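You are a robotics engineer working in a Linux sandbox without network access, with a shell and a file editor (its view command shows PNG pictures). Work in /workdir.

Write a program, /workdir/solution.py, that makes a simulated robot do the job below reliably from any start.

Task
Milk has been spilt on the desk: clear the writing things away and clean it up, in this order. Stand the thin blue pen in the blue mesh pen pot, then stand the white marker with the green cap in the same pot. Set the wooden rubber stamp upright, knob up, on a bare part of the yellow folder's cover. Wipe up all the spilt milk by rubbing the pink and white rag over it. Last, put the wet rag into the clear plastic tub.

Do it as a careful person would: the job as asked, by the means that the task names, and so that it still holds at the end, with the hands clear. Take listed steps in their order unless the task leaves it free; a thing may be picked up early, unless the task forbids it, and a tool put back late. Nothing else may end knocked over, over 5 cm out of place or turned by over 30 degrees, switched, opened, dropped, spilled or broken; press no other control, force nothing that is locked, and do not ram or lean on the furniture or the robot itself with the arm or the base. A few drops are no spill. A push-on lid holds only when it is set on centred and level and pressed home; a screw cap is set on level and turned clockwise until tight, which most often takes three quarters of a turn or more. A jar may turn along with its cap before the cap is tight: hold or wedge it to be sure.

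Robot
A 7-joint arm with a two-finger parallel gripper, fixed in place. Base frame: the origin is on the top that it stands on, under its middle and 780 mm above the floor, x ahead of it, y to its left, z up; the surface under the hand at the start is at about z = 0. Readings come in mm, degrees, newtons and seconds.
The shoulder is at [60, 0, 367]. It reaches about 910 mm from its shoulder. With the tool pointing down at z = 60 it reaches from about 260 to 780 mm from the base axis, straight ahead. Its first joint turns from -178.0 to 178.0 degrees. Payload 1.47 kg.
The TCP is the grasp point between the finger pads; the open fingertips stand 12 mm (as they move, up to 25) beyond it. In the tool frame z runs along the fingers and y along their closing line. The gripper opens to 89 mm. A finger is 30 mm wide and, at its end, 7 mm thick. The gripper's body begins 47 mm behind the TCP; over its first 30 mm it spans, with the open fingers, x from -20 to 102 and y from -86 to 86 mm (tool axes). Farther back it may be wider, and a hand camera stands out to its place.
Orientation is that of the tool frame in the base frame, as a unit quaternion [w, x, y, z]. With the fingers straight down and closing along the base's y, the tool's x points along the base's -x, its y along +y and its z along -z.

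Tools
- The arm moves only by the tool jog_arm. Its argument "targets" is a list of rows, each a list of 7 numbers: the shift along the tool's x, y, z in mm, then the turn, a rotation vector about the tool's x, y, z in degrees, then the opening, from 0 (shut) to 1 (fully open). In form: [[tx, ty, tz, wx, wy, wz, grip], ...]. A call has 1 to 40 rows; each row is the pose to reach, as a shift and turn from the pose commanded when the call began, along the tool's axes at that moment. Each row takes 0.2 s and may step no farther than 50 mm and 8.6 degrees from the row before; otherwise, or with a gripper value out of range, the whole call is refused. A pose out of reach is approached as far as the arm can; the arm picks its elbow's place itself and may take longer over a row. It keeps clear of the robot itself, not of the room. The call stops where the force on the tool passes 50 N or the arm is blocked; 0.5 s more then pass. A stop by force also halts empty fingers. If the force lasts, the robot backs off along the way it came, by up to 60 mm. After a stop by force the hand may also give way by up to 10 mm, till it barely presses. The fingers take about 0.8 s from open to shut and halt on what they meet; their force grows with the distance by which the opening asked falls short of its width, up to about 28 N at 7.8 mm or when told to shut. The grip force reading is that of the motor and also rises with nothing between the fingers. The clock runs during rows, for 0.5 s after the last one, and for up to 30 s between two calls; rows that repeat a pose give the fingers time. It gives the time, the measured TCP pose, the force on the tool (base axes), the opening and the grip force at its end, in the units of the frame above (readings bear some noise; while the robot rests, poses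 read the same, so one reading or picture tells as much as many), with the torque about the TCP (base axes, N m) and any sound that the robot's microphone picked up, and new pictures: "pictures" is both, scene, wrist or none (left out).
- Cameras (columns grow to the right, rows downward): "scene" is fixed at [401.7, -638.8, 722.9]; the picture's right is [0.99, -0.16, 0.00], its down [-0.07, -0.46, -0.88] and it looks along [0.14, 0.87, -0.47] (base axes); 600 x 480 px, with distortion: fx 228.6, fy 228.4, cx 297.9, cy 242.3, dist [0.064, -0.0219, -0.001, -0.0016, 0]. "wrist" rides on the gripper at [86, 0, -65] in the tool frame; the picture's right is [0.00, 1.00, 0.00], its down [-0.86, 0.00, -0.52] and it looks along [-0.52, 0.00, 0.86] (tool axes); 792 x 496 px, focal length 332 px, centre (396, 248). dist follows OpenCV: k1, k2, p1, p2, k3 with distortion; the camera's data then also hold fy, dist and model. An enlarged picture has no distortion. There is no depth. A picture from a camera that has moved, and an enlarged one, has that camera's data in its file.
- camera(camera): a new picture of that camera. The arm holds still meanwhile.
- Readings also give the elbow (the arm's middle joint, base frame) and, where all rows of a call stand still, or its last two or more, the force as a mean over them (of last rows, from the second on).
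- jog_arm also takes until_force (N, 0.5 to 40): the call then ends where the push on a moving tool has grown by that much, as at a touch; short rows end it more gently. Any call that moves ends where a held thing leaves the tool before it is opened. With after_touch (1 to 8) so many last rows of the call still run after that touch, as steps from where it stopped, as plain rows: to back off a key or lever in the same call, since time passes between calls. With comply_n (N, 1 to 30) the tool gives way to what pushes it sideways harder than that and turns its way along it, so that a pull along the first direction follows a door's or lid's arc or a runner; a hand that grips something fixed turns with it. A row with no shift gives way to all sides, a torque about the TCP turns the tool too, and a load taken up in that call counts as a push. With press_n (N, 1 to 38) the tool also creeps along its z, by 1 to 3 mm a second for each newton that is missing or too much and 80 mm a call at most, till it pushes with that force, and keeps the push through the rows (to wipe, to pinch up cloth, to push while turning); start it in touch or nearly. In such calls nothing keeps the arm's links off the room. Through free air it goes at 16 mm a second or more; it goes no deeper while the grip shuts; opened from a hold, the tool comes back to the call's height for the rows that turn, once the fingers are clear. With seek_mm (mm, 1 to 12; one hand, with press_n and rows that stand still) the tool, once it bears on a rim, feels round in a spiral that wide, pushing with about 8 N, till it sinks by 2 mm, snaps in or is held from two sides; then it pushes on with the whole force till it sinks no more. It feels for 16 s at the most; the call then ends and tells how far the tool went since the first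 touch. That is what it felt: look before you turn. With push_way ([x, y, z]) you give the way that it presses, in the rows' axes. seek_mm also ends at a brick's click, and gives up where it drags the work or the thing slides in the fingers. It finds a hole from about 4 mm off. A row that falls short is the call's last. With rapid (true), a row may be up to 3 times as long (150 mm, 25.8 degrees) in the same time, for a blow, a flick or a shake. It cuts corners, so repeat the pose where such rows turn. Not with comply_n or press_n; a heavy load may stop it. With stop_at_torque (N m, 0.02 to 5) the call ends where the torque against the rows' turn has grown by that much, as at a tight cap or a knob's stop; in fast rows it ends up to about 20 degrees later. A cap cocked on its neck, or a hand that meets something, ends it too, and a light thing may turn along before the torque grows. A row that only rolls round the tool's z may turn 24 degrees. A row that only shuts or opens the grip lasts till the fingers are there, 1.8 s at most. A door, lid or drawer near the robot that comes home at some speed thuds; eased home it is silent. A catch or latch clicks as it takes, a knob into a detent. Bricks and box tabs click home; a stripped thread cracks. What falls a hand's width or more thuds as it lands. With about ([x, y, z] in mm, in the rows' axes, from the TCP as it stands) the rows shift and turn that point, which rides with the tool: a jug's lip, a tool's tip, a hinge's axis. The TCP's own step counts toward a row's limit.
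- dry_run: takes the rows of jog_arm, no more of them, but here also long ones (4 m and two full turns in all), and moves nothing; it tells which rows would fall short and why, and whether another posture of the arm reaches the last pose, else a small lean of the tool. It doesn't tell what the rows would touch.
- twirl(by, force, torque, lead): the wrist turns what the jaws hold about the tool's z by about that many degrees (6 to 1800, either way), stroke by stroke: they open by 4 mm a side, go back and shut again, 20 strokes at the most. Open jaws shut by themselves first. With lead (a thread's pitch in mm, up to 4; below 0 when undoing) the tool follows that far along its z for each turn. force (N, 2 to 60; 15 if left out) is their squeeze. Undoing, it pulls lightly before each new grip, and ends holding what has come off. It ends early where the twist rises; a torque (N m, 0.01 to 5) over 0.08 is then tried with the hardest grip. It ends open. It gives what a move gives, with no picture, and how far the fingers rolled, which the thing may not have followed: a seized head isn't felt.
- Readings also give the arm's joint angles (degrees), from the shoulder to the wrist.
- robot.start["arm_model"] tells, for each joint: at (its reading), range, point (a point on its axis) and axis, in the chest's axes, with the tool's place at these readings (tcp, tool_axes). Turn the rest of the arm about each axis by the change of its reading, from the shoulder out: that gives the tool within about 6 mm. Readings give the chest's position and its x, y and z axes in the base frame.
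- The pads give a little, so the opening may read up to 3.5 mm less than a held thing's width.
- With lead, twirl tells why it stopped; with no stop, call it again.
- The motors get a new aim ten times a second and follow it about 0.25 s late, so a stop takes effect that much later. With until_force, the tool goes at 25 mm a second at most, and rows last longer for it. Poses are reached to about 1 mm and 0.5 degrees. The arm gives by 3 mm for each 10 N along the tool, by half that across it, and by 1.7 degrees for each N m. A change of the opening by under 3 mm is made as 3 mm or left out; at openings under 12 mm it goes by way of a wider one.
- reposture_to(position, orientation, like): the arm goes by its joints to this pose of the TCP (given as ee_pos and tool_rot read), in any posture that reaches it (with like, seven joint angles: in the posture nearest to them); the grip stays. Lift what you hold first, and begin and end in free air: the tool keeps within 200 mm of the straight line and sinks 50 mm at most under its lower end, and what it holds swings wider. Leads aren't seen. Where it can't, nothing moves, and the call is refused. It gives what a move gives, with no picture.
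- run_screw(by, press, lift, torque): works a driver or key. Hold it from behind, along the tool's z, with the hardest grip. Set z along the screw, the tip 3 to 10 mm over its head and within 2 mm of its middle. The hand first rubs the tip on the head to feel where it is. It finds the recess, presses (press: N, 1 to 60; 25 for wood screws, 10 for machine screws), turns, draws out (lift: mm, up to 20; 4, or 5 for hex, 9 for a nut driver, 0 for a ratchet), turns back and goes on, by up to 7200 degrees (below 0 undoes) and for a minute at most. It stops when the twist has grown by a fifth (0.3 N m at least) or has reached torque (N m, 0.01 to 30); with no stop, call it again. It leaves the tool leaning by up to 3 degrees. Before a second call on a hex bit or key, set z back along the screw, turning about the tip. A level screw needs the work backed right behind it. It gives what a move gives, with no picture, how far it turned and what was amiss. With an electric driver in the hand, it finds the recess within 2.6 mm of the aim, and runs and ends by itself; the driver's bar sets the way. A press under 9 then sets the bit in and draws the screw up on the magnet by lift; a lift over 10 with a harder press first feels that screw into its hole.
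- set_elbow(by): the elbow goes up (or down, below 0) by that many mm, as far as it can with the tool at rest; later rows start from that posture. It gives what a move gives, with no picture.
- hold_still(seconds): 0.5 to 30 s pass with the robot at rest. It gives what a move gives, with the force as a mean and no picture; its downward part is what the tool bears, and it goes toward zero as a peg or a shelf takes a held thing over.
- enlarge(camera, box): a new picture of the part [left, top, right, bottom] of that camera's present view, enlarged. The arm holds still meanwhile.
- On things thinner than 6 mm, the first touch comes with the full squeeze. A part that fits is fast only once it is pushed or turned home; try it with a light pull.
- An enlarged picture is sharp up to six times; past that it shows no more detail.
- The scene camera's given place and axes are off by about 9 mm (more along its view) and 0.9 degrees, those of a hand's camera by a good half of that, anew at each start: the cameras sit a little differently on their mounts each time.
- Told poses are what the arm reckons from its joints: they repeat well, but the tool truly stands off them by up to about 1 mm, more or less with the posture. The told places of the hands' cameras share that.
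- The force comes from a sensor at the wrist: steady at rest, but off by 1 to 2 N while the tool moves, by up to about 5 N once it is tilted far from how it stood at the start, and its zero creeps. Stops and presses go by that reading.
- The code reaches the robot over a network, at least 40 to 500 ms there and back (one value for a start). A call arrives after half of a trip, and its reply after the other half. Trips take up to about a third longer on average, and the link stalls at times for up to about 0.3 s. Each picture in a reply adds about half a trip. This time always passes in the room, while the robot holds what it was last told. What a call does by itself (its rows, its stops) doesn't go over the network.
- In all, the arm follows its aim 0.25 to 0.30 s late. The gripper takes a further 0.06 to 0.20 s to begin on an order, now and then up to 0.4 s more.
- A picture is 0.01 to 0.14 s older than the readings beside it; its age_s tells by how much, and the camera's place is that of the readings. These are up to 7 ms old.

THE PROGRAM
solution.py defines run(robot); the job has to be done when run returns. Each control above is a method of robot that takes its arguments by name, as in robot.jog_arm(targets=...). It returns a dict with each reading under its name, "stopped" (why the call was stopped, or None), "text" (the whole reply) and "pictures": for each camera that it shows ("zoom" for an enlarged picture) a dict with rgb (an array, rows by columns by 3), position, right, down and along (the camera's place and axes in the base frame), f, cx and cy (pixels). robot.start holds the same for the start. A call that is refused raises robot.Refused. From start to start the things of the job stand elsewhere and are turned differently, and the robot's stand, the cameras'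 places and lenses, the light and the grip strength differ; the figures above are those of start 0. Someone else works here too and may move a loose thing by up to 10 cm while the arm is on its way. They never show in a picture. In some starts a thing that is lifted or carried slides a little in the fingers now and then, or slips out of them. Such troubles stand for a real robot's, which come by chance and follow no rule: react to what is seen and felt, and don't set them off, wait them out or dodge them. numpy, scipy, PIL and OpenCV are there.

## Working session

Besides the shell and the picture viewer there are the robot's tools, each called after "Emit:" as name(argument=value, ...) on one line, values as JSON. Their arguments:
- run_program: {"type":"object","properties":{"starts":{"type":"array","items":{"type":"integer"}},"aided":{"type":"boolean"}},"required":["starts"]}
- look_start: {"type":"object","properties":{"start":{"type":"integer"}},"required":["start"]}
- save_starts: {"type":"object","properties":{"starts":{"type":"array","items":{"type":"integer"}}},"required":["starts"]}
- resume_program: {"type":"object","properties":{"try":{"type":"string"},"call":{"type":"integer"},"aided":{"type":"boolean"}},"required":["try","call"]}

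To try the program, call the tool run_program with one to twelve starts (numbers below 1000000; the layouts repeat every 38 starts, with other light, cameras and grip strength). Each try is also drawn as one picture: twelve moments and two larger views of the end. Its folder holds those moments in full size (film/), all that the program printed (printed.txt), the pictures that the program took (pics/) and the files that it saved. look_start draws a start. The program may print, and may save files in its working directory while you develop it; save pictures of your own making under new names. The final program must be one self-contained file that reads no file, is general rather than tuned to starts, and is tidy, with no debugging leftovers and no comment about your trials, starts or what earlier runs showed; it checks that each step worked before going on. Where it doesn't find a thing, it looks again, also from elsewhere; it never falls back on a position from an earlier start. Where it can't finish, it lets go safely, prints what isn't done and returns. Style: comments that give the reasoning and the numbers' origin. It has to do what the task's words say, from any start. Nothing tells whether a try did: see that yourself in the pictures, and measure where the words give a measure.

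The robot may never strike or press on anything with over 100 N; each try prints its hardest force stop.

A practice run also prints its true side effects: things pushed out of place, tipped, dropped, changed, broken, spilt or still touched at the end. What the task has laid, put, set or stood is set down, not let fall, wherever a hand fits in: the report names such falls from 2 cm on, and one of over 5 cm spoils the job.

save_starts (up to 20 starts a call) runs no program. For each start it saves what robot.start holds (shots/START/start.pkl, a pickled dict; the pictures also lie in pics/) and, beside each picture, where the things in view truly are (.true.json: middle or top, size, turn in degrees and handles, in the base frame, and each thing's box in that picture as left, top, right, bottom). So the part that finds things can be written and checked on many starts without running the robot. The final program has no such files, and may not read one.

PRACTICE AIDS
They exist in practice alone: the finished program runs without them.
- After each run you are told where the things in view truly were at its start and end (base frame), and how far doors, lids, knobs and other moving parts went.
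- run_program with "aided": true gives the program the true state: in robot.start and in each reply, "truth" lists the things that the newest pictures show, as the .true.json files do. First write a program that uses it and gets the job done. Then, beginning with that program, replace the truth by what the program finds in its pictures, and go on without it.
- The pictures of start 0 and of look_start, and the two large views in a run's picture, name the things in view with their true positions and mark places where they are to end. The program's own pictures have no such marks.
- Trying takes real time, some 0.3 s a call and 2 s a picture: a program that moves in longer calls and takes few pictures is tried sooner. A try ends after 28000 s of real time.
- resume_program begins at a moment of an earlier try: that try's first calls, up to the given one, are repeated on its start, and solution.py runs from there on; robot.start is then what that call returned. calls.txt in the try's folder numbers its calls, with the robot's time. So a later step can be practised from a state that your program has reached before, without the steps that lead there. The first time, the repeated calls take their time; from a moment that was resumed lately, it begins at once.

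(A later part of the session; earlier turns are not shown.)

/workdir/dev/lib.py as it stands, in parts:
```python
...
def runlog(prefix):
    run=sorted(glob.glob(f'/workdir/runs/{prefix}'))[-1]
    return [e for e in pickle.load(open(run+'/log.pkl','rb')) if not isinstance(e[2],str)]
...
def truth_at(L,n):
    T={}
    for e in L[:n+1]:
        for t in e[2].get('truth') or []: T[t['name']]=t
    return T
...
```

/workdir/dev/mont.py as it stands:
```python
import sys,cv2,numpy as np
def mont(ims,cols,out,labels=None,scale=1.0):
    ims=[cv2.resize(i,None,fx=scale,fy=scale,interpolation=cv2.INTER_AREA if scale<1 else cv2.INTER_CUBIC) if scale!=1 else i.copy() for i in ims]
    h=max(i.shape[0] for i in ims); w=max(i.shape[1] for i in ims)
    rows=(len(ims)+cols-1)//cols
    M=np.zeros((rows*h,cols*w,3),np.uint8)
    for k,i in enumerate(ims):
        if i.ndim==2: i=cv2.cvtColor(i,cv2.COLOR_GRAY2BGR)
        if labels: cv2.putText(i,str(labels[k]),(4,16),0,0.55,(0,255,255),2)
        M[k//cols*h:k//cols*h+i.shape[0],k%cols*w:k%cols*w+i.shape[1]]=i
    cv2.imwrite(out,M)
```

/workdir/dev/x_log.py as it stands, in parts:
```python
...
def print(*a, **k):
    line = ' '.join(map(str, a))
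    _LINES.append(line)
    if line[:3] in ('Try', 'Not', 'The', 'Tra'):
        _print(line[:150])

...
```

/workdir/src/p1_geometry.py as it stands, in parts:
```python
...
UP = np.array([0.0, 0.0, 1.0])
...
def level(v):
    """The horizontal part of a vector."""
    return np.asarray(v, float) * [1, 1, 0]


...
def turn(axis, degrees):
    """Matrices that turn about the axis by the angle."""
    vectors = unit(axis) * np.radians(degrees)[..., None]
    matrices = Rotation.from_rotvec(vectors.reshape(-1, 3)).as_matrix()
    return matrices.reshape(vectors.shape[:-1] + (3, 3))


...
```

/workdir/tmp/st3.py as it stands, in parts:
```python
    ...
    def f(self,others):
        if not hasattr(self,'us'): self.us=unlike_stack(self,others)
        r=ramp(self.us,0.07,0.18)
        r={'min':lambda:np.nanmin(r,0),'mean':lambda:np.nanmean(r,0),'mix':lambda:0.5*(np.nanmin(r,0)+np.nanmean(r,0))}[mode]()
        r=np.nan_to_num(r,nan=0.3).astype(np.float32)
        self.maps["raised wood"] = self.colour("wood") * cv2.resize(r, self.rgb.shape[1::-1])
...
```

Emit:
run_program(starts=[0,41,50,58,45], aided=true)

```text
start 0: the program ran to its end; ended at 449 s after 296 calls; force stops 0; side effects: none; picture: runs/015_start0/film.png
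truly, at the start (base frame, mm): pen middle [765.0, -99.0, 5.0], turned -153.0 degrees; pen pot middle [550.0, -91.0, 49.0], turned -139.0 degrees; marker pen middle [677.0, 70.0, 9.0], turned 126.0 degrees; rubber stamp middle [406.0, -73.0, 39.0], turned -75.0 degrees; yellow folder middle [603.0, 370.0, 25.0], turned 6.0 degrees; pink rag middle [867.0, 219.0, 8.0], its own corners [[801.0, 137.0, 1.0], [923.0, 185.0, 1.0], [942.0, 296.0, 5.0], [790.0, 297.0, 1.0]], 46% lying open; clear tub middle [505.0, 77.0, 30.0], turned -17.0 degrees
truly, at the end (base frame, mm): pen middle [529.0, -107.0, 74.0], turned -138.0 degrees; pen pot middle [550.0, -91.0, 49.0], turned -139.0 degrees; marker pen middle [556.0, -81.0, 69.0], turned 92.0 degrees; rubber stamp middle [717.0, 331.0, 63.0], turned 26.0 degrees; yellow folder middle [603.0, 370.0, 25.0], turned 6.0 degrees; pink rag middle [505.0, 77.0, 20.0], its own corners [[534.0, 10.0, 5.0], [519.0, 65.0, 6.0], [472.0, 117.0, 6.0], [479.0, 62.0, 5.0]], 18% lying open; clear tub middle [505.0, 77.0, 30.0], turned -17.0 degrees; video lead middle [496.0, 307.0, 4.0]; top paper sheet middle [535.0, 339.0, 26.0], its own corners [[449.0, 223.0, 14.0], [644.0, 244.0, 16.0], [622.0, 454.0, 37.0], [427.0, 433.0, 35.0]], 100% lying open; bottom paper sheet middle [537.0, 338.0, 25.0], its own corners [[446.0, 226.0, 14.0], [642.0, 239.0, 15.0], [628.0, 450.0, 36.0], [432.0, 436.0, 35.0]], 100% lying open; middle paper sheet middle [534.0, 340.0, 26.0], its own corners [[452.0, 222.0, 14.0], [646.0, 248.0, 17.0], [617.0, 457.0, 37.0], [423.0, 431.0, 35.0]], 100% lying open; near lead plug middle [317.0, 259.0, 20.0], turned 125.0 degrees; lower blue folder cover middle [612.0, 324.0, 16.0], turned to -0.0 degrees (shut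 0.0, open 178.0); upper blue folder cover middle [605.0, 339.0, 21.0], turned to -0.0 degrees (shut 0.0, open 178.0); lower blue folder middle [613.0, 323.0, 14.0], turned 4.0 degrees; upper blue folder middle [605.0, 338.0, 19.0], turned 4.0 degrees
truly, parts that move: computer power button slides from 0 (shut) to 2 (open) mm: -0 at the start, -0 to -0 on the way, -0 at the end; lower blue folder cover turns from 0 (shut) to 178 (open) degrees: -0 at the start, -0 to -0 on the way, -0 at the end; upper blue folder cover turns from 0 (shut) to 178 (open) degrees: -0 at the start, -0 to -0 on the way, -0 at the end; yellow folder cover turns from 0 (shut) to 178 (open) degrees: -0 at the start, -0 to -0 on the way, -0 at the end; left key slides from 0 (shut) to 3 (open) mm: -0 at the start, -0 to -0 on the way, -0 at the end; down key slides from 0 (shut) to 3 (open) mm: -0 at the start, -0 to -0 on the way, -0 at the end; right monitor screen turns from 0 (shut) to 16 (open) degrees: -0 at the start, -0 to -0 on the way, -0 at the end; up key slides from 0 (shut) to 3 (open) mm: -0 at the start, -0 to -0 on the way, -0 at the end
Trying again: the arm was stopped: stopped in row 4: the held thing left the tool; the commanded pose is now the measured one
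Trying again: the tub is nowhere to be seen
Trying again: the tub is nowhere to be seen
Trying again: the tub is nowhere to be seen
Not done: put the rag into the tub

start 41: the program ran to its end; ended at 339 s after 208 calls; force stops 0; side effects: none; picture: runs/015_start41/film.png
truly, at the start (base frame, mm): pen middle [455.0, -582.0, 5.0], turned 124.0 degrees; pen pot middle [405.0, -429.0, 49.0], turned -155.0 degrees; marker pen middle [477.0, -357.0, 9.0], turned -22.0 degrees; rubber stamp middle [81.0, -177.0, 39.0], turned -45.0 degrees; yellow folder middle [653.0, -129.0, 25.0], turned -39.0 degrees; pink rag middle [732.0, -422.0, 8.0], its own corners [[628.0, -434.0, 1.0], [748.0, -486.0, 1.0], [840.0, -421.0, 5.0], [733.0, -313.0, 1.0]], 46% lying open; clear tub middle [205.0, -266.0, 30.0], turned -69.0 degrees; top paper sheet middle [583.0, -104.0, 26.0], its own corners [[440.0, -124.0, 14.0], [593.0, -247.0, 16.0], [725.0, -83.0, 37.0], [573.0, 40.0, 35.0]], 100% lying open; middle paper sheet middle [583.0, -102.0, 26.0], its own corners [[441.0, -127.0, 14.0], [597.0, -245.0, 17.0], [725.0, -77.0, 37.0], [569.0, 41.0, 35.0]], 100% lying open; bottom paper sheet middle [583.0, -105.0, 25.0], its own corners [[440.0, -120.0, 14.0], [588.0, -249.0, 15.0], [726.0, -90.0, 36.0], [579.0, 39.0, 35.0]], 100% lying open; video lead middle [533.0, -98.0, 4.0]; near lead plug middle [372.0, -6.0, 20.0], turned 80.0 degrees; near video lead plug middle [464.0, 13.0, 8.0], turned -143.0 degrees; far lead connector middle [495.0, -2.0, 9.0], turned -137.0 degrees; crumpled plastic bag middle [359.0, -11.0, 4.0], its own corners [[225.0, 0.0, 7.0], [365.0, -126.0, 0.0], [492.0, -26.0, 1.0], [350.0, 114.0, 0.0]], 80% lying open;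 near power lead middle [341.0, -7.0, 6.0]
truly, at the end (base frame, mm): pen middle [392.0, -447.0, 72.0], turned -122.0 degrees; pen pot middle [405.0, -429.0, 49.0], turned -155.0 degrees; marker pen middle [420.0, -438.0, 72.0], turned -68.0 degrees; rubber stamp middle [704.0, -232.0, 64.0], turned 103.0 degrees; yellow folder middle [653.0, -129.0, 25.0], turned -39.0 degrees; pink rag middle [194.0, -265.0, 26.0], its own corners [[171.0, -303.0, 5.0], [180.0, -274.0, 5.0], [182.0, -225.0, 5.0], [183.0, -250.0, 5.0]], 12% lying open; clear tub middle [205.0, -266.0, 30.0], turned -69.0 degrees; near power lead middle [341.0, -7.0, 6.0]; near lead plug middle [372.0, -6.0, 20.0], turned 80.0 degrees; crumpled plastic bag middle [359.0, -11.0, 4.0], its own corners [[225.0, 0.0, 7.0], [365.0, -126.0, 0.0], [492.0, -26.0, 1.0], [350.0, 114.0, 0.0]], 80% lying open; video lead middle [533.0, -98.0, 4.0]; near lead connector middle [379.0, 52.0, 9.0], turned -129.0 degrees; near video lead plug middle [464.0, 13.0, 8.0], turned -143.0 degrees; top paper sheet middle [583.0, -104.0, 26.0], its own corners [[440.0, -124.0, 14.0], [593.0, -247.0, 16.0], [725.0, -83.0, 37.0], [573.0, 40.0, 35.0]], 100% lying open; bottom paper sheet middle [583.0, -105.0, 25.0], its own corners [[440.0, -121.0, 14.0], [588.0, -249.0, 15.0], [726.0, -90.0, 36.0], [579.0, 39.0, 35.0]], 100% lying open; middle paper sheet middle [583.0, -102.0, 26.0], its own corners [[441.0, -127.0, 14.0], [597.0, -245.0, 17.0], [724.0, -77.0, 37.0], [568.0, 41.0, 35.0]], 100% lying open
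truly, parts that move: computer power button slides from 0 (shut) to 2 (open) mm: -0 at the start, -0 to -0 on the way, -0 at the end; lower blue folder cover turns from 0 (shut) to 178 (open) degrees: -0 at the start, -0 to -0 on the way, -0 at the end; upper blue folder cover turns from 0 (shut) to 178 (open) degrees: -0 at the start, -0 to -0 on the way, -0 at the end; yellow folder cover turns from 0 (shut) to 178 (open) degrees: -0 at the start, -0 to -0 on the way, -0 at the end; right key slides from 0 (shut) to 3 (open) mm: -0 at the start, -0 to -0 on the way, -0 at the end; down key slides from 0 (shut) to 3 (open) mm: -0 at the start, -0 to -0 on the way, -0 at the end; up key slides from 0 (shut) to 3 (open) mm: -0 at the start, -0 to -0 on the way, -0 at the end; enter key slides from 0 (shut) to 3 (open) mm: -0 at the start, -0 to -0 on the way, -0 at the end
The job is done.

start 50: the program ran to its end; ended at 450 s after 278 calls; force stops 0; side effects: none; picture: runs/015_start50/film.png
truly, at the start (base frame, mm): pen middle [843.0, -79.0, 5.0], turned 14.0 degrees; pen pot middle [679.0, 15.0, 49.0], turned -65.0 degrees; marker pen middle [656.0, 133.0, 9.0], turned -150.0 degrees; rubber stamp middle [376.0, 13.0, 39.0], turned 99.0 degrees; yellow folder middle [603.0, 370.0, 25.0], turned 6.0 degrees; pink rag middle [867.0, 219.0, 8.0], its own corners [[801.0, 137.0, 1.0], [923.0, 185.0, 1.0], [942.0, 296.0, 5.0], [790.0, 297.0, 1.0]], 46% lying open; clear tub middle [500.0, 70.0, 30.0], turned 0.0 degrees
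truly, at the end (base frame, mm): pen middle [681.0, 42.0, 74.0], turned -107.0 degrees; pen pot middle [679.0, 15.0, 49.0], turned -65.0 degrees; marker pen middle [679.0, 4.0, 72.0], turned 64.0 degrees; rubber stamp middle [710.0, 327.0, 63.0], turned 47.0 degrees; yellow folder middle [603.0, 370.0, 25.0], turned 5.0 degrees; pink rag middle [496.0, 71.0, 23.0], its own corners [[504.0, 4.0, 5.0], [522.0, 76.0, 5.0], [503.0, 57.0, 5.0], [453.0, 65.0, 17.0]], 15% lying open; clear tub middle [500.0, 70.0, 30.0], turned 0.0 degrees; near power lead middle [296.0, 236.0, 6.0]; near lead plug middle [317.0, 259.0, 20.0], turned 125.0 degrees; crumpled plastic bag middle [312.0, 246.0, 4.0], its own corners [[209.0, 159.0, 7.0], [398.0, 169.0, 0.0], [416.0, 330.0, 1.0], [216.0, 328.0, 0.0]], 80% lying open; near lead connector middle [282.0, 304.0, 9.0], turned -84.0 degrees; small bubble wrap scrap middle [255.0, 315.0, 18.0], its own corners [[240.0, 261.0, 10.0], [308.0, 296.0, 29.0], [269.0, 368.0, 7.0], [202.0, 331.0, 3.0]], 95% lying open; near video lead plug middle [369.0, 337.0, 8.0], turned -98.0 degrees; video lead middle [496.0, 307.0, 4.0]; far lead connector middle [401.0, 349.0, 9.0], turned -92.0 degrees; top paper sheet middle [536.0, 338.0, 26.0], its own corners [[449.0, 223.0, 14.0], [644.0, 244.0, 16.0], [622.0, 453.0, 37.0], [427.0, 433.0, 35.0]], 100% lying open
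truly, parts that move: computer power button slides from 0 (shut) to 2 (open) mm: -0 at the start, -0 to -0 on the way, -0 at the end; lower blue folder cover turns from 0 (shut) to 178 (open) degrees: -0 at the start, -0 to -0 on the way, -0 at the end; upper blue folder cover turns from 0 (shut) to 178 (open) degrees: -0 at the start, -0 to -0 on the way, -0 at the end; yellow folder cover turns from 0 (shut) to 178 (open) degrees: -0 at the start, -0 to -0 on the way, -0 at the end; right key slides from 0 (shut) to 3 (open) mm: -0 at the start, -0 to -0 on the way, -0 at the end; left key slides from 0 (shut) to 3 (open) mm: -0 at the start, -0 to -0 on the way, -0 at the end; down key slides from 0 (shut) to 3 (open) mm: -0 at the start, -0 to -0 on the way, -0 at the end; right monitor screen turns from 0 (shut) to 16 (open) degrees: -0 at the start, -0 to -0 on the way, -0 at the end
Trying again: there is no way to carry the pen
Trying again: the stamp is nowhere to be seen
The job is done.

start 58: the program ran to its end; ended at 680 s after 350 calls; force stops 0; side effects: none; picture: runs/015_start58/film.png
truly, at the start (base frame, mm): pen middle [821.0, -83.0, 5.0], turned 67.0 degrees; pen pot middle [623.0, 21.0, 49.0], turned -15.0 degrees; marker pen middle [605.0, 95.0, 9.0], turned 0.0 degrees; rubber stamp middle [353.0, -74.0, 39.0], turned 24.0 degrees; yellow folder middle [553.0, 370.0, 25.0], turned 6.0 degrees; pink rag middle [817.0, 219.0, 8.0], its own corners [[751.0, 137.0, 1.0], [873.0, 185.0, 1.0], [892.0, 296.0, 5.0], [740.0, 297.0, 1.0]], 46% lying open; clear tub middle [450.0, 70.0, 30.0], turned 0.0 degrees; computer case middle [275.0, 544.0, 145.0], turned -5.0 degrees; top paper sheet middle [485.0, 339.0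, 26.0], its own corners [[399.0, 224.0, 14.0], [594.0, 244.0, 16.0], [572.0, 454.0, 37.0], [377.0, 433.0, 35.0]], 100% lying open; middle paper sheet middle [485.0, 340.0, 26.0], its own corners [[402.0, 222.0, 14.0], [596.0, 248.0, 17.0], [567.0, 458.0, 37.0], [373.0, 431.0, 35.0]], 100% lying open; bottom paper sheet middle [487.0, 338.0, 25.0], its own corners [[396.0, 226.0, 14.0], [592.0, 239.0, 15.0], [578.0, 450.0, 36.0], [382.0, 436.0, 35.0]], 100% lying open; far lead connector middle [351.0, 349.0, 9.0], turned -92.0 degrees; video lead middle [446.0, 307.0, 4.0]; yellow folder cover middle [553.0, 371.0, 27.0], turned to -0.0 degrees (shut 0.0, open 178.0); near video lead plug middle [319.0, 337.0, 8.0], turned -98.0 degrees; upper blue folder cover middle [555.0, 339.0, 21.0], turned to -0.0 degrees (shut 0.0, open 178.0)
truly, at the end (base frame, mm): pen middle [628.0, -1.0, 71.0], turned 123.0 degrees; pen pot middle [623.0, 21.0, 49.0], turned -15.0 degrees; marker pen middle [617.0, 15.0, 65.0], turned -91.0 degrees; rubber stamp middle [655.0, 365.0, 67.0], turned -36.0 degrees; yellow folder middle [553.0, 370.0, 25.0], turned 6.0 degrees; pink rag middle [445.0, 80.0, 20.0], its own corners [[442.0, 99.0, 8.0], [434.0, 95.0, 7.0], [486.0, 59.0, 6.0], [473.0, 118.0, 5.0]], 17% lying open; clear tub middle [450.0, 70.0, 30.0], turned 0.0 degrees; near lead plug middle [267.0, 259.0, 20.0], turned 125.0 degrees; crumpled plastic bag middle [262.0, 246.0, 4.0], its own corners [[159.0, 159.0, 7.0], [348.0, 169.0, 0.0], [366.0, 330.0, 1.0], [166.0, 328.0, 0.0]], 80% lying open; near power lead middle [246.0, 236.0, 6.0]; video lead middle [446.0, 307.0, 4.0]; top paper sheet middle [485.0, 339.0, 26.0], its own corners [[399.0, 223.0, 14.0], [594.0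, 244.0, 16.0], [572.0, 454.0, 37.0], [377.0, 433.0, 35.0]], 100% lying open; bottom paper sheet middle [487.0, 338.0, 25.0], its own corners [[396.0, 226.0, 14.0], [592.0, 239.0, 15.0], [577.0, 450.0, 36.0], [382.0, 436.0, 35.0]], 100% lying open; middle paper sheet middle [484.0, 340.0, 26.0], its own corners [[402.0, 222.0, 14.0], [596.0, 248.0, 17.0], [567.0, 457.0, 37.0], [373.0, 431.0, 35.0]], 100% lying open; near video lead plug middle [319.0, 337.0, 8.0], turned -98.0 degrees; lower blue folder cover middle [562.0, 324.0, 16.0], turned to -0.0 degrees (shut 0.0, open 178.0)
truly, parts that move: yellow folder cover turns from 0 (shut) to 178 (open) degrees: -0 at the start, -0 to -0 on the way, -0 at the end; upper blue folder cover turns from 0 (shut) to 178 (open) degrees: -0 at the start, -0 to -0 on the way, -0 at the end; right monitor screen turns from 0 (shut) to 16 (open) degrees: -0 at the start, -0 to -0 on the way, -0 at the end; computer power button slides from 0 (shut) to 2 (open) mm: -0 at the start, -0 to -0 on the way, -0 at the end; lower blue folder cover turns from 0 (shut) to 178 (open) degrees: -0 at the start, -0 to -0 on the way, -0 at the end; number pad zero key slides from 0 (shut) to 3 (open) mm: -0 at the start, -0 to -0 on the way, -0 at the end; left key slides from 0 (shut) to 3 (open) mm: -0 at the start, -0 to -0 on the way, -0 at the end; backslash key slides from 0 (shut) to 3 (open) mm: -0 at the start, -0 to -0 on the way, -0 at the end
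Trying again: the pen isn't seen to lie still
Trying again: the pen isn't seen to lie still
The job is done.

start 45: the program ran to its end; ended at 406 s after 219 calls; force stops 0; side effects: none; picture: runs/015_start45/film.png
truly, at the start (base frame, mm): pen middle [502.0, -581.0, 5.0], turned -56.0 degrees; pen pot middle [247.0, -371.0, 49.0], turned -14.0 degrees; marker pen middle [546.0, -420.0, 9.0], turned 45.0 degrees; rubber stamp middle [173.0, -73.0, 39.0], turned -152.0 degrees; yellow folder middle [688.0, -164.0, 25.0], turned -39.0 degrees; pink rag middle [768.0, -458.0, 8.0], its own corners [[663.0, -469.0, 1.0], [783.0, -521.0, 1.0], [875.0, -456.0, 5.0], [769.0, -348.0, 1.0]], 46% lying open; clear tub middle [403.0, -304.0, 30.0], turned -45.0 degrees
truly, at the end (base frame, mm): pen middle [237.0, -393.0, 73.0], turned 70.0 degrees; pen pot middle [247.0, -371.0, 49.0], turned -14.0 degrees; marker pen middle [251.0, -364.0, 72.0], turned -89.0 degrees; rubber stamp middle [762.0, -237.0, 67.0], turned -16.0 degrees; yellow folder middle [688.0, -164.0, 25.0], turned -39.0 degrees; pink rag middle [402.0, -305.0, 21.0], its own corners [[369.0, -355.0, 6.0], [421.0, -319.0, 5.0], [418.0, -303.0, 5.0], [352.0, -309.0, 8.0]], 18% lying open; clear tub middle [403.0, -304.0, 30.0], turned -45.0 degrees; near power lead middle [377.0, -42.0, 6.0]; near lead plug middle [407.0, -41.0, 20.0], turned 80.0 degrees; crumpled plastic bag middle [395.0, -46.0, 4.0], its own corners [[261.0, -35.0, 7.0], [401.0, -162.0, 0.0], [527.0, -61.0, 1.0], [385.0, 79.0, 0.0]], 80% lying open; near lead connector middle [414.0, 16.0, 9.0], turned -129.0 degrees; small bubble wrap scrap middle [403.0, 42.0, 18.0], its own corners [[354.0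, 15.0, 10.0], [427.0, -8.0, 29.0], [450.0, 70.0, 7.0], [376.0, 91.0, 3.0]], 95% lying open; near video lead plug middle [499.0, -23.0, 8.0], turned -143.0 degrees; video lead middle [568.0, -133.0, 4.0]; far lead connector middle [530.0, -37.0, 9.0], turned -137.0 degrees; top paper sheet middle [618.0, -139.0, 26.0], its own corners [[476.0, -160.0, 14.0], [628.0, -283.0, 16.0], [761.0, -119.0, 37.0], [608.0, 4.0, 35.0]], 100% lying open
truly, parts that move: computer power button slides from 0 (shut) to 2 (open) mm: -0 at the start, -0 to -0 on the way, -0 at the end; lower blue folder cover turns from 0 (shut) to 178 (open) degrees: -0 at the start, -0 to -0 on the way, -0 at the end; upper blue folder cover turns from 0 (shut) to 178 (open) degrees: -0 at the start, -0 to -0 on the way, -0 at the end; yellow folder cover turns from 0 (shut) to 178 (open) degrees: -0 at the start, -0 to -0 on the way, -0 at the end; right ctrl key slides from 0 (shut) to 3 (open) mm: -0 at the start, -0 to 1.8 on the way, -0 at the end; socket one switch turns from -11 (shut) to 11 (open) degrees: -11 at the start, -11 to -11 on the way, -11 at the end; left key slides from 0 (shut) to 3 (open) mm: -0 at the start, -0 to -0 on the way, -0 at the end; down key slides from 0 (shut) to 3 (open) mm: -0 at the start, -0 to -0 on the way, -0 at the end
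Trying again: there is no way to carry the marker
The job is done.
```

```bash
cd /workdir; cat > tmp/t13.py <<'E'
import sys; sys.path.insert(0,'dev')
from lib import *
L=runlog('015_start45')
for n,e in enumerate(L):
    for t in e[2].get('truth') or []:
        if 'ctrl' in t['name']: print(n,{k:v for k,v in t.items() if k not in('box','name')}); break
    if n>60: break
print([ (n,e[2].get('sound') or e[2].get('sounds')) for n,e in enumerate(L) if e[2].get('sound') or e[2].get('sounds')])
E
python3 tmp/t13.py | cut -c1-200 | tail -3; grep -v "review\| camera\| enlarge\|dry_run\|   fit" runs/015_start45/log.txt | cut -c1-150 | sed -n '/== take marker/,$p' | sed "s/'push_way.*}//" | head -130
```

```text
[]
== take marker 
== choose_grip marker 
      cost 0.3 opening 40 tilt 31 joints [-27.  54.   0.  80. -40.  55. -43.]
   54 t108 jog_arm 1  [ 199.8 -375.9  259.5] F[0.  0.1 0. ] w40.3  
   55 t111 repostu   [ 579.5 -378.    87.5] F[-0.2  0.1  0.1] w40.3  
   58 t113 jog_arm 1  [ 579.4 -378.    87.5] F[-0.3  0.4  0. ] w40.3  
   59 t115 hold_st  {'seconds': 0.5} [ 579.4 -377.9   87.5] F[-0.3  0.4  0.1] w40.3  
   60 t118 jog_arm 11 {'until_force': 5} [ 578.5 -378.    36.4] F[-0.2  0.1  0.1] w40.3  
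   61 t120 jog_arm 7 {'until_force': 3.5} [ 580.2 -377.8   32.5] F[-0.4  0.5  0.7] w40.3 stopped in row 7: the force on the tool changed by as much as
   62 t122 hold_st  {'seconds': 0.5} [ 580.2 -377.8   32.5] F[-0.3  0.6  0.4] w40.3  
   65 t124 jog_arm 1  [ 580.2 -377.9   32.5] F[-0.1  0.4  0.3] w20.4  
      TRUTH marker pen [545.0, -419.0, 9.0] -> [545.0, -419.0, 64.0]
   66 t126 jog_arm 4  [ 579.  -377.4   87.6] F[0.  0.1 0. ] w20.4  
      grip marker [-34.9   0.   47.6] z[-0.87, 0.0, 0.5] [(0.11, 0.68), (0.63, 0.86)] truth [-34.1   1.7  47.7]
== put  pot
      TRUTH marker pen [545.0, -419.0, 64.0] -> [576.0, -435.0, 151.0]
   69 t131 repostu   [ 607.8 -391.7  176.4] F[ 0.   0.1 -0.3] w20.4  
   ? reposture_to REFUSED it found no way there; nothing moved
Trying again: there is no way to carry the marker
== recover 
      TRUTH marker pen [576.0, -435.0, 151.0] -> [576.0, -434.0, 197.0]
   70 t134 jog_arm 3  [ 608.  -391.   221.7] F[ 0.1  0.2 -0.3] w20.4  
== survey marker
      TRUTH marker pen [576.0, -434.0, 197.0] -> [466.0, -233.0, 404.0]
   71 t136 repostu   [ 473.2 -237.4  462.2] F[ 0.   0.2 -0.3] w20.4  
      TRUTH marker pen [466.0, -233.0, 403.0] -> [544.0, -359.0, 270.0]
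   73 t138 repostu   [ 548.1 -360.8  329.2] F[ 0.2  0.3 -0.5] w20.4  
      TRUTH marker pen [544.0, -360.0, 270.0] -> [333.0, -527.0, 237.0]
   75 t143 repostu   [ 328.7 -526.5  296.2] F[ 0.   0.1 -0.4] w20.4  
      TRUTH marker pen [333.0, -527.0, 237.0] -> [382.0, -262.0, 256.0]
   77 t148 repostu   [ 401.1 -267.2  311.7] F[ 0.   0.1 -0.2] w20.4  
      TRUTH marker pen [382.0, -262.0, 256.0] -> [215.0, -312.0, 284.0]
   79 t151 repostu   [ 233.6 -341.   332.8] F[ 0.1  0.1 -0.4] w20.4  
      TRUTH marker pen [216.0, -312.0, 284.0] -> [281.0, -177.0, 290.0]
   81 t153 repostu   [ 316.6 -195.5  333.4] F[ 0.   0.3 -0.2] w20.4  
      milk [ 599.1 -530.5    0. ] 9631 rag [ 761.9 -454.6    0. ] 18500
== put  pot
      TRUTH marker pen [281.0, -177.0, 290.0] -> [515.0, -332.0, 142.0]
   83 t163 repostu   [ 504.4 -333.4  200.8] F[ 0.2 -0.1  0.3] w20.4  
      TRUTH marker pen [515.0, -332.0, 142.0] -> [247.0, -367.0, 188.0]
   84 t165 repostu   [ 248.8 -346.7  243.3] F[0.  0.1 0.1] w20.4  
      grip marker [-34.9   0.   47.6] z[-0.87, 0.0, 0.5] [(0.11, 0.68), (0.39, 0.69)] truth [-35.2   0.9  48.5]
   87 t169 jog_arm 1  [ 250.3 -346.6  243.3] F[0.1 0.1 0.2] w20.4  
   88 t170 hold_st  {'seconds': 0.5} [ 250.3 -346.7  243.3] F[0.  0.1 0.2] w20.4  
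      TRUTH marker pen [248.0, -366.0, 187.0] -> [248.0, -367.0, 73.0]
   89 t176 jog_arm 23 {'until_force': 5} [ 249.7 -347.   129.1] F[0.  0.1 0.1] w20.4  
   90 t177 jog_arm 16 {'until_force': 3.5} [ 249.2 -347.2  127.4] F[0.2 0.1 1.1] w20.4 stopped in row 5: the force on the tool changed by as much as w
   91 t179 hold_st  {'seconds': 0.5} [ 249.1 -347.1  127.5] F[0.1 0.1 0.8] w20.4  
      TRUTH marker pen [248.0, -367.0, 72.0] -> [252.0, -361.0, 72.0]
   93 t181 jog_arm 1  [ 249.1 -347.1  127.4] F[0.2 0.2 0.4] w38.4  
   94 t183 jog_arm 6  [ 249.3 -346.9  197. ] F[-0.1  0.   0.1] w38.4  
   95 t185 jog_arm 1  [ 249.6 -346.9  196.8] F[0.1 0.  0. ] w88.8  
   96 t186 repostu   [ 270.8 -335.   196.8] F[0.1 0.2 0.3] w88.8  
   97 t189 repostu   [ 286.4 -348.   316.8] F[0.4 0.3 0.3] w88.8  
   98 t190 repostu   [ 280.1 -339.6  259.4] F[0.  0.3 0.3] w88.8  
  100 t192 repostu   [ 248.3 -391.8  262.7] F[0.3 0.4 0.2] w88.8  
  102 t196 repostu   [ 216.7 -339.1  259. ] F[0.1 0.4 0.3] w88.8  
== take stamp 
== choose_grip stamp 
      cost 0.5 opening 53.0 tilt 40 joints [-24.  -1.  -0. 161.  -7.  60.  -4.]
  104 t199 jog_arm 1  [ 216.8 -339.2  259.1] F[0.2 0.4 0.3] w52.7  
  105 t202 repostu   [179.7 -75.6 126.5] F[-0.1  0.3  0.3] w52.7  
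  108 t205 jog_arm 1  [180.8 -76.3 126.6] F[0.1 0.6 0.2] w52.7  
  109 t206 hold_st  {'seconds': 0.5} [180.8 -76.3 126.6] F[0.1 0.5 0.2] w52.7  
  110 t209 jog_arm 11 {'until_force': 5} [179.4 -76.2  76. ] F[0.1 0.5 0.3] w52.7  
  111 t211 jog_arm 5 {'until_force': 3.5} [180.7 -76.1  72.1] F[0.1 0.6 0.3] w52.7  
  112 t212 hold_st  {'seconds': 0.5} [180.6 -76.   72.1] F[0.  0.6 0.5] w52.7  
  115 t216 jog_arm 1  [180.6 -76.   72.1] F[0.  0.5 0.4] w31.3  
      TRUTH rubber stamp [173.0, -74.0, 39.0] -> [173.0, -73.0, 94.0]
  116 t218 jog_arm 4  [180.5 -75.7 126.9] F[0.2 0.5 0.1] w31.3  
      grip stamp [14.7  0.  30.9] z[-0.64, -0.0, -0.76] [(0.34, 0.8), (0.26, 0.19)] truth [15.8  0.4 30.9]
== put  folder
      TRUTH rubber stamp [173.0, -74.0, 93.0] -> [762.0, -235.0, 102.0]
  120 t225 jog_arm 22  [ 756.1 -230.5  135. ] F[ 0.4  0.6 -0.1] w31.3  
      grip stamp [14.7  0.  30.9] z[-0.64, -0.0, -0.76] [(0.37, 0.8), (0.39, 0.33)] truth [15.7  0.1 31. ]
  123 t228 jog_arm 1  [ 756.4 -232.   135.3] F[0.1 0.2 0. ] w31.3  
  124 t230 hold_st  {'seconds': 0.5} [ 756.6 -231.9  135.5] F[0.3 0.3 0. ] w31.3  
      TRUTH rubber stamp [762.0, -236.0, 102.0] -> [762.0, -237.0, 66.0]
  125 t232 jog_arm 8 {'until_force': 5} [ 756.3 -232.3   99.9] F[0.5 0.4 1.5] w31.3  
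  126 t234 jog_arm 17 {'until_force': 3.5} [ 756.2 -232.3   99.3] F[0.3 0.4 2.5] w31.3 stopped in row 5: the force on the tool changed by as much as w
  127 t235 hold_st  {'seconds': 0.5} [ 756.2 -232.3   99.3] F[0.1 0.2 2.5] w31.3  
  128 t237 jog_arm 1  [ 756.1 -232.2   99.5] F[0.4 0.2 1.9] w31.3  
  130 t239 jog_arm 1  [ 756.2 -232.2   99.3] F[0.4 0.2 0.6] w50.4  
  131 t241 jog_arm 6  [ 756.3 -231.7  168.7] F[0.4 0.2 0.3] w50.4  
  132 t242 jog_arm 1  [ 756.5 -232.   169.2] F[0.4 0.2 0.6] w88.4  
  133 t245 repostu   [ 723.9 -221.8  259.5] F[0.5 0.2 0.3] w88.4  
  135 t248 repostu   [ 678.3 -316.5  224.9] F[0.2 0.3 0.2] w88.4  
  137 t252 repostu   [ 747.7 -244.   263.2] F[0.  0.2 0.3] w88.4  
  139 t256 repostu   [ 382.3 -588.7  232.1] F[0.2 0.2 0.3] w88.4  
  141 t260 repostu   [ 485.3 -339.1  232.6] F[0.1 0.1 0.4] w88.4  
      milk seen 3 views [([601.0, -532.0], 11706)]
== pinch_rag 
  144 t265 jog_arm 1  [ 485.2 -339.4  232.3] F[0.3 0.1 0.3] w69.5  
  145 t267 repostu   [ 743.4 -435.7   85.3] F[0.2 0.3 0.6] w69.5  
  146 t268 jog_arm 1 {'until_force': 12} [ 744.4 -435.4   85.4] F[0.1 0.3 0.3] w69.5  
  149 t274 jog_arm 2 {'until_force': 12} [ 744.3 -435.5   31.3] F[0.2 0.2 0.2] w69.5  
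  152 t279 jog_arm 1  [ 744.  -435.3   31.1] F[-0.3  0.2  1.7] w3.1  
  153 t282 jog_arm 11  [ 744.  -434.4  215.3] F[ 0.2  0.3 -0.1] w3.1  
== rub 
  154 t287 repostu   [ 544.3 -632.4  215.1] F[ 0.1  0.7 -0.1] w2.7  
  157 t293 jog_arm 13  [ 547.5 -631.1   69.6] F[0.2 0.2 0.3] w2.7  
  158 t294 hold_st  {'seconds': 0.5} [ 547.3 -631.    69.6] F[0.2 0.3 0.4] w2.7  
  159 t296 jog_arm 7 {'until_force': 5} [ 545.4 -631.5   37.4] F[0.  0.5 1.2] w2.7  
  160 t299 jog_arm 8 {'until_force': 3.5} [ 545.8 -632.3   32.8] F[-0.6  0.7  4.5] w2.7  
  161 t300 hold_st  {'seconds': 0.5} [ 545.8 -632.3   32.8] F[-0.7  0.8  4.6] w2.7  
  162 t302 jog_arm 1  [ 545.9 -632.4   33. ] F[-0.4  0.4  3.5] w2.7  
      strokes 63 hub [ 599. -537.    0.] tilt 30 az -20 closing -150 joints [-46.  68.   0.  69.  40.  20. -25.] drawn in 5
  166 t310 jog_arm 25 {'press_n': np.float64(6.4),  [ 567.3 -543.5   30.5] 
  168 t315 jog_arm 18 {'press_n': np.float64(6.4),  [ 594.9 -521.5   29.7]
  170 t319 jog_arm 18 {'press_n': np.float64(6.4),  [ 638.9 -514.1   29.5] 
  172 t323 jog_arm 13 {'press_n': np.float64(6.4),  [ 588.9 -531.4   29.9] F
      strokes 61 hub [ 599. -537.    0.] tilt 30 az -20 closing -150 joints [-46.  68.   0.  69.  40.  20. -25.] drawn in 0
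  176 t330 jog_arm 21 {'press_n': np.float64(6.4),  [ 637.5 -530.3   29.9]
  178 t335 jog_arm 18 {'press_n': np.float64(6.4),  [ 596.5 -493.4   29.1] 
  180 t340 jog_arm 18 {'press_n': np.float64(6.4),  [ 525.5 -520.4   29.8] 
  182 t344 jog_arm 11 {'press_n': np.float64(6.4),  [ 586.8 -533.6   30.1] 
  183 t347 jog_arm 11  [ 586.6 -533.2  211.9] F[ 0.1  0.2 -0.2] w2.7  
  184 t349 repostu   [ 483.8 -583.6  290.3] F[ 0.1  0.3 -0.3] w2.7  
  185 t352 repostu   [ 386.6 -589.9  231.8] F[ 0.   0.3 -0.5] w2.7  
  187 t354 repostu   [ 357.6 -466.9  199.2] F[ 0.3  0.2 -0.2] w2.7  
      milk seen 3 views []
== stow_rag 
  191 t361 jog_arm 16  [ 402.7 -302.8  240.8] F[-0.3  0.4 -0.4] w2.7  
  194 t364 jog_arm 1  [ 402.5 -302.3  238.6] F[-0.1  0.4 -0.4] w2.7  
  195 t367 jog_arm 13  [ 403.  -302.5  115.1] F[ 0.1  0.3 -0.1] w2.7  
  196 t370 jog_arm 2 {'until_force': 6} [ 402.8 -302.3   54.7] F[-0.1  0.4  0.2] w2.7  
  198 t373 jog_arm 1  [ 402.7 -302.2   54.8] F[0.  0.3 0.3] w39.7  
  199 t376 jog_arm 9  [ 402.6 -301.6  164.5] F[-0.2  0.5 -0.2] w39.9  
  200 t377 jog_arm 1  [ 402.5 -301.9  164.2] F[-0.2  0.5  0. ] w88.8  
  201 t379 repostu   [ 422.8 -291.2  232.6] F[-0.2  0.   0.2] w88.8  
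```

```bash
cd /workdir; cat > tmp/t13.py <<'E'
import sys; sys.path.insert(0,'dev')
from lib import *
L=runlog('015_start45'); T=truth_at(L,999); f=T['yellow folder']; R=turn(UP,float(f['yaw']))
for r in ('015_start45','014_start47','015_start0','015_start58','015_start41'):
    L=runlog(r); T=truth_at(L,999); f=T['yellow folder']; R=turn(UP,float(f['yaw']))
    if r.endswith('45') or r.endswith('47'):
        print([(k[:14],((np.array(t['centre'])-level(f['centre']))@R).round().tolist()) for k,t in T.items() if 'key' in k and 'number' not in k])
    print(r,'stamp',((np.array(T['rubber stamp']['centre'])-level(f['centre']))@R).round())
    for n,e in enumerate(L):
        for t in e[2].get('truth') or []:
            if 'ctrl' in t['name']: print('  ',n,t['centre'],end='')
    print()
print({k:v for k,v in T['keyboard'].items()}, T['yellow folder'], T.get('lower blue folder'))
E
python3 tmp/t13.py | cut -c1-900; ls runs/015_start45/film; grep -h -A7 "== put  folder" runs/015*/log.txt | head -0; for r in runs/015*; do sed -n '/== put  folder/,/w5[01]/p' $r/log.txt | grep "until_force\|hold_st" | cut -c1-100; echo; done
```

```text
[('right ctrl key', [167.0, -3.0, 16.0]), ('keyboard cord', [129.0, 5.0, 9.0]), ('keyboard', [118.0, 52.0, 7.0]), ('left key', [196.0, -6.0, 16.0]), ('down key', [215.0, -8.0, 16.0]), ('right shift ke', [157.0, 17.0, 16.0]), ('enter key', [164.0, 35.0, 16.0]), ('right key', [233.0, -10.0, 16.0]), ('up key', [217.0, 11.0, 16.0])]
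015_start45 stamp [103. -10.  67.]
   69 [816.0, -271.0, 16.0]   70 [816.0, -271.0, 16.0]   122 [816.0, -271.0, 16.0]   123 [816.0, -271.0, 16.0]   124 [816.0, -271.0, 16.0]   125 [816.0, -271.0, 15.0]   126 [816.0, -271.0, 14.0]   127 [816.0, -271.0, 14.0]   128 [816.0, -271.0, 14.0]   129 [816.0, -271.0, 14.0]   130 [816.0, -271.0, 16.0]   131 [816.0, -271.0, 16.0]   132 [816.0, -271.0, 16.0]   133 [816.0, -271.0, 16.0]   134 [816.0, -271.0, 16.0]   135 [816.0, -271.0, 16.0]   136 [816.0, -271.0, 16.0]   137 [816.0, -271.0, 16.0]   138 [816.0, -271.0, 16.0]   147 [816.0, -271.0, 16.0]   148 [816.0, -271.0, 16.0]   149 [816.0, -271.0, 16.0]   151 [816.0, -271.0, 16.0]   152 [816.0, -271.0, 16.0]   153 [816.0, -271.0, 16.0]
[('keyboard cord', [128.0, 5.0, 9.0]), ('keyboard', [117.0, 52.0, 7.0]), ('left key', [195.0, -5.0, 16.0]), ('down key', [214.0, -7.0, 16.0]), ('right ctrl key', [167.0, -2.0, 16.0]), ('right shift ke', [157.0, 18.0, 16.0]), ('right key', [233.0, -9.0, 16.0]), ('up key', [216.0, 11.0, 16.0])]
014_start47 stamp [105. -41.  64.]
   123 [769.0, 385.0, 16.0]   124 [769.0, 385.0, 16.0]   125 [769.0, 385.0, 16.0]   126 [769.0, 385.0, 16.0]   127 [769.0, 385.0, 16.0]   128 [769.0, 385.0, 16.0]   129 [769.0, 385.0, 16.0]   130 [769.0, 385.0, 16.0]   131 [769.0, 385.0, 16.0]
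015_start0 stamp [109. -51.  63.]
   151 [769.0, 385.0, 16.0]   152 [769.0, 385.0, 16.0]   153 [769.0, 385.0, 16.0]   162 [769.0, 385.0, 16.0]   163 [769.0, 385.0, 16.0]   164 [769.0, 385.0, 16.0]
015_start58 stamp [101. -16.  67.]
   234 [719.0, 385.0, 16.0]   238 [719.0, 385.0, 16.0]   247 [719.0, 385.0, 16.0]   248 [719.0, 385.0, 16.0]   249 [719.0, 385.0, 16.0]   255 [719.0, 385.0, 16.0]   256 [719.0, 385.0, 16.0]   257 [719.0, 385.0, 16.0]   258 [719.0, 385.0, 16.0]   259 [719.0, 385.0, 16.0]   260 [719.0, 385.0, 16.0]   261 [719.0, 385.0, 16.0]   262 [719.0, 385.0, 16.0]
015_start41 stamp [104. -48.  64.]
   125 [781.0, -236.0, 16.0]   135 [781.0, -236.0, 16.0]   136 [781.0, -236.0, 16.0]   137 [781.0, -236.0, 16.0]   143 [781.0, -236.0, 16.0]   144 [781.0, -236.0, 16.0]   145 [781.0, -236.0, 16.0]   146 [781.0, -236.0, 16.0]   147 [781.0, -236.0, 16.0]   148 [781.0, -236.0, 16.0]   149 [781.0, -236.0, 16.0]   197 [781.0, -236.0, 16.0]
{'name': 'keyboard', 'centre': [776.0, -162.0, 7.0], 'size': [442.0, 130.0, 14.0], 'yaw': -45.0, 'tilt': 0, 'foot_top_z': [0.0, 15.0]} {'name': 'yellow folder', 'centre': [653.0, -129.0, 25.0], 'size': [350.0, 249.0, 1.0], 'yaw': -39.0, 'tilt': 6, 'foot_top_z': [11.0, 40.0]} {'name': 'lower blue folder', 'centre': [626.0, -169.0, 14.0], 'size': [338.0, 240.0, 1.0], 'yaw': -41.0, 'tilt': 6, 'foot_top_z': [0.0, 27.0]}
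00_0s.png
01_12s.png
02_50s.png
03_73s.png
04_97s.png
05_115s.png
06_148s.png
07_186s.png
08_239s.png
09_282s.png
10_354s.png
11_406s.png
  137 t205 hold_st  {'seconds': 0.5} [710.8 333.  133.7] F[ 0.3  0.5 -0.5] w30.8  
  138 t208 jog_arm 8 {'until_force': 5} [711.  332.8  97.5] F[0.5 0.5 0.8] w30.8  
  139 t209 jog_arm 17 {'until_force': 3.5} [710.5 333.2  96.6] F[0.2 0.3 1.8] w30.8 stopped in row 5
  140 t210 hold_st  {'seconds': 0.5} [710.5 333.2  96.6] F[0.1 0.4 1.7] w30.8  

  111 t180 hold_st  {'seconds': 0.5} [ 700.4 -226.8  131. ] F[ 0.2 -0.1 -0.3] w31.3  
  112 t182 jog_arm 7 {'until_force': 5} [ 699.7 -227.6   97.9] F[ 0.1 -0.1 -0.1] w31.3  
  113 t184 jog_arm 18 {'until_force': 3.5} [ 700.1 -227.7   95.7] F[ 0.2 -0.5  2.1] w31.3 stopped in
  114 t185 hold_st  {'seconds': 0.5} [ 700.  -227.6   95.7] F[ 0.2 -0.6  2.2] w31.3  

  124 t230 hold_st  {'seconds': 0.5} [ 756.6 -231.9  135.5] F[0.3 0.3 0. ] w31.3  
  125 t232 jog_arm 8 {'until_force': 5} [ 756.3 -232.3   99.9] F[0.5 0.4 1.5] w31.3  
  126 t234 jog_arm 17 {'until_force': 3.5} [ 756.2 -232.3   99.3] F[0.3 0.4 2.5] w31.3 stopped in ro
  127 t235 hold_st  {'seconds': 0.5} [ 756.2 -232.3   99.3] F[0.1 0.2 2.5] w31.3  

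  148 t235 hold_st  {'seconds': 0.5} [705.5 322.5 132.8] F[ 0.   0.7 -0.7] w30.8  
  149 t237 jog_arm 8 {'until_force': 5} [705.3 322.5  97.5] F[0.  0.5 0.7] w30.8  
  150 t239 jog_arm 18 {'until_force': 3.5} [705.9 322.   95.6] F[0.3 0.2 1.8] w30.8 stopped in row 6
  151 t241 hold_st  {'seconds': 0.5} [705.8 321.9  95.6] F[0.2 0.  1.6] w30.8  

  225 t438 hold_st  {'seconds': 0.5} [658.3 356.8 133.4] F[-0.6  0.1 -0.6] w30.7  
  226 t441 jog_arm 8 {'until_force': 5} [657.5 357.   99.4] F[-0.6 -0.1  1.3] w30.7  
  227 t443 jog_arm 18 {'until_force': 3.5} [657.4 356.9  99. ] F[-0.4  0.1  1.7] w30.7 stopped in ro
  228 t444 hold_st  {'seconds': 0.5} [657.  357.2  99.3] F[-0.2 -0.5  1.1] w30.7  
```

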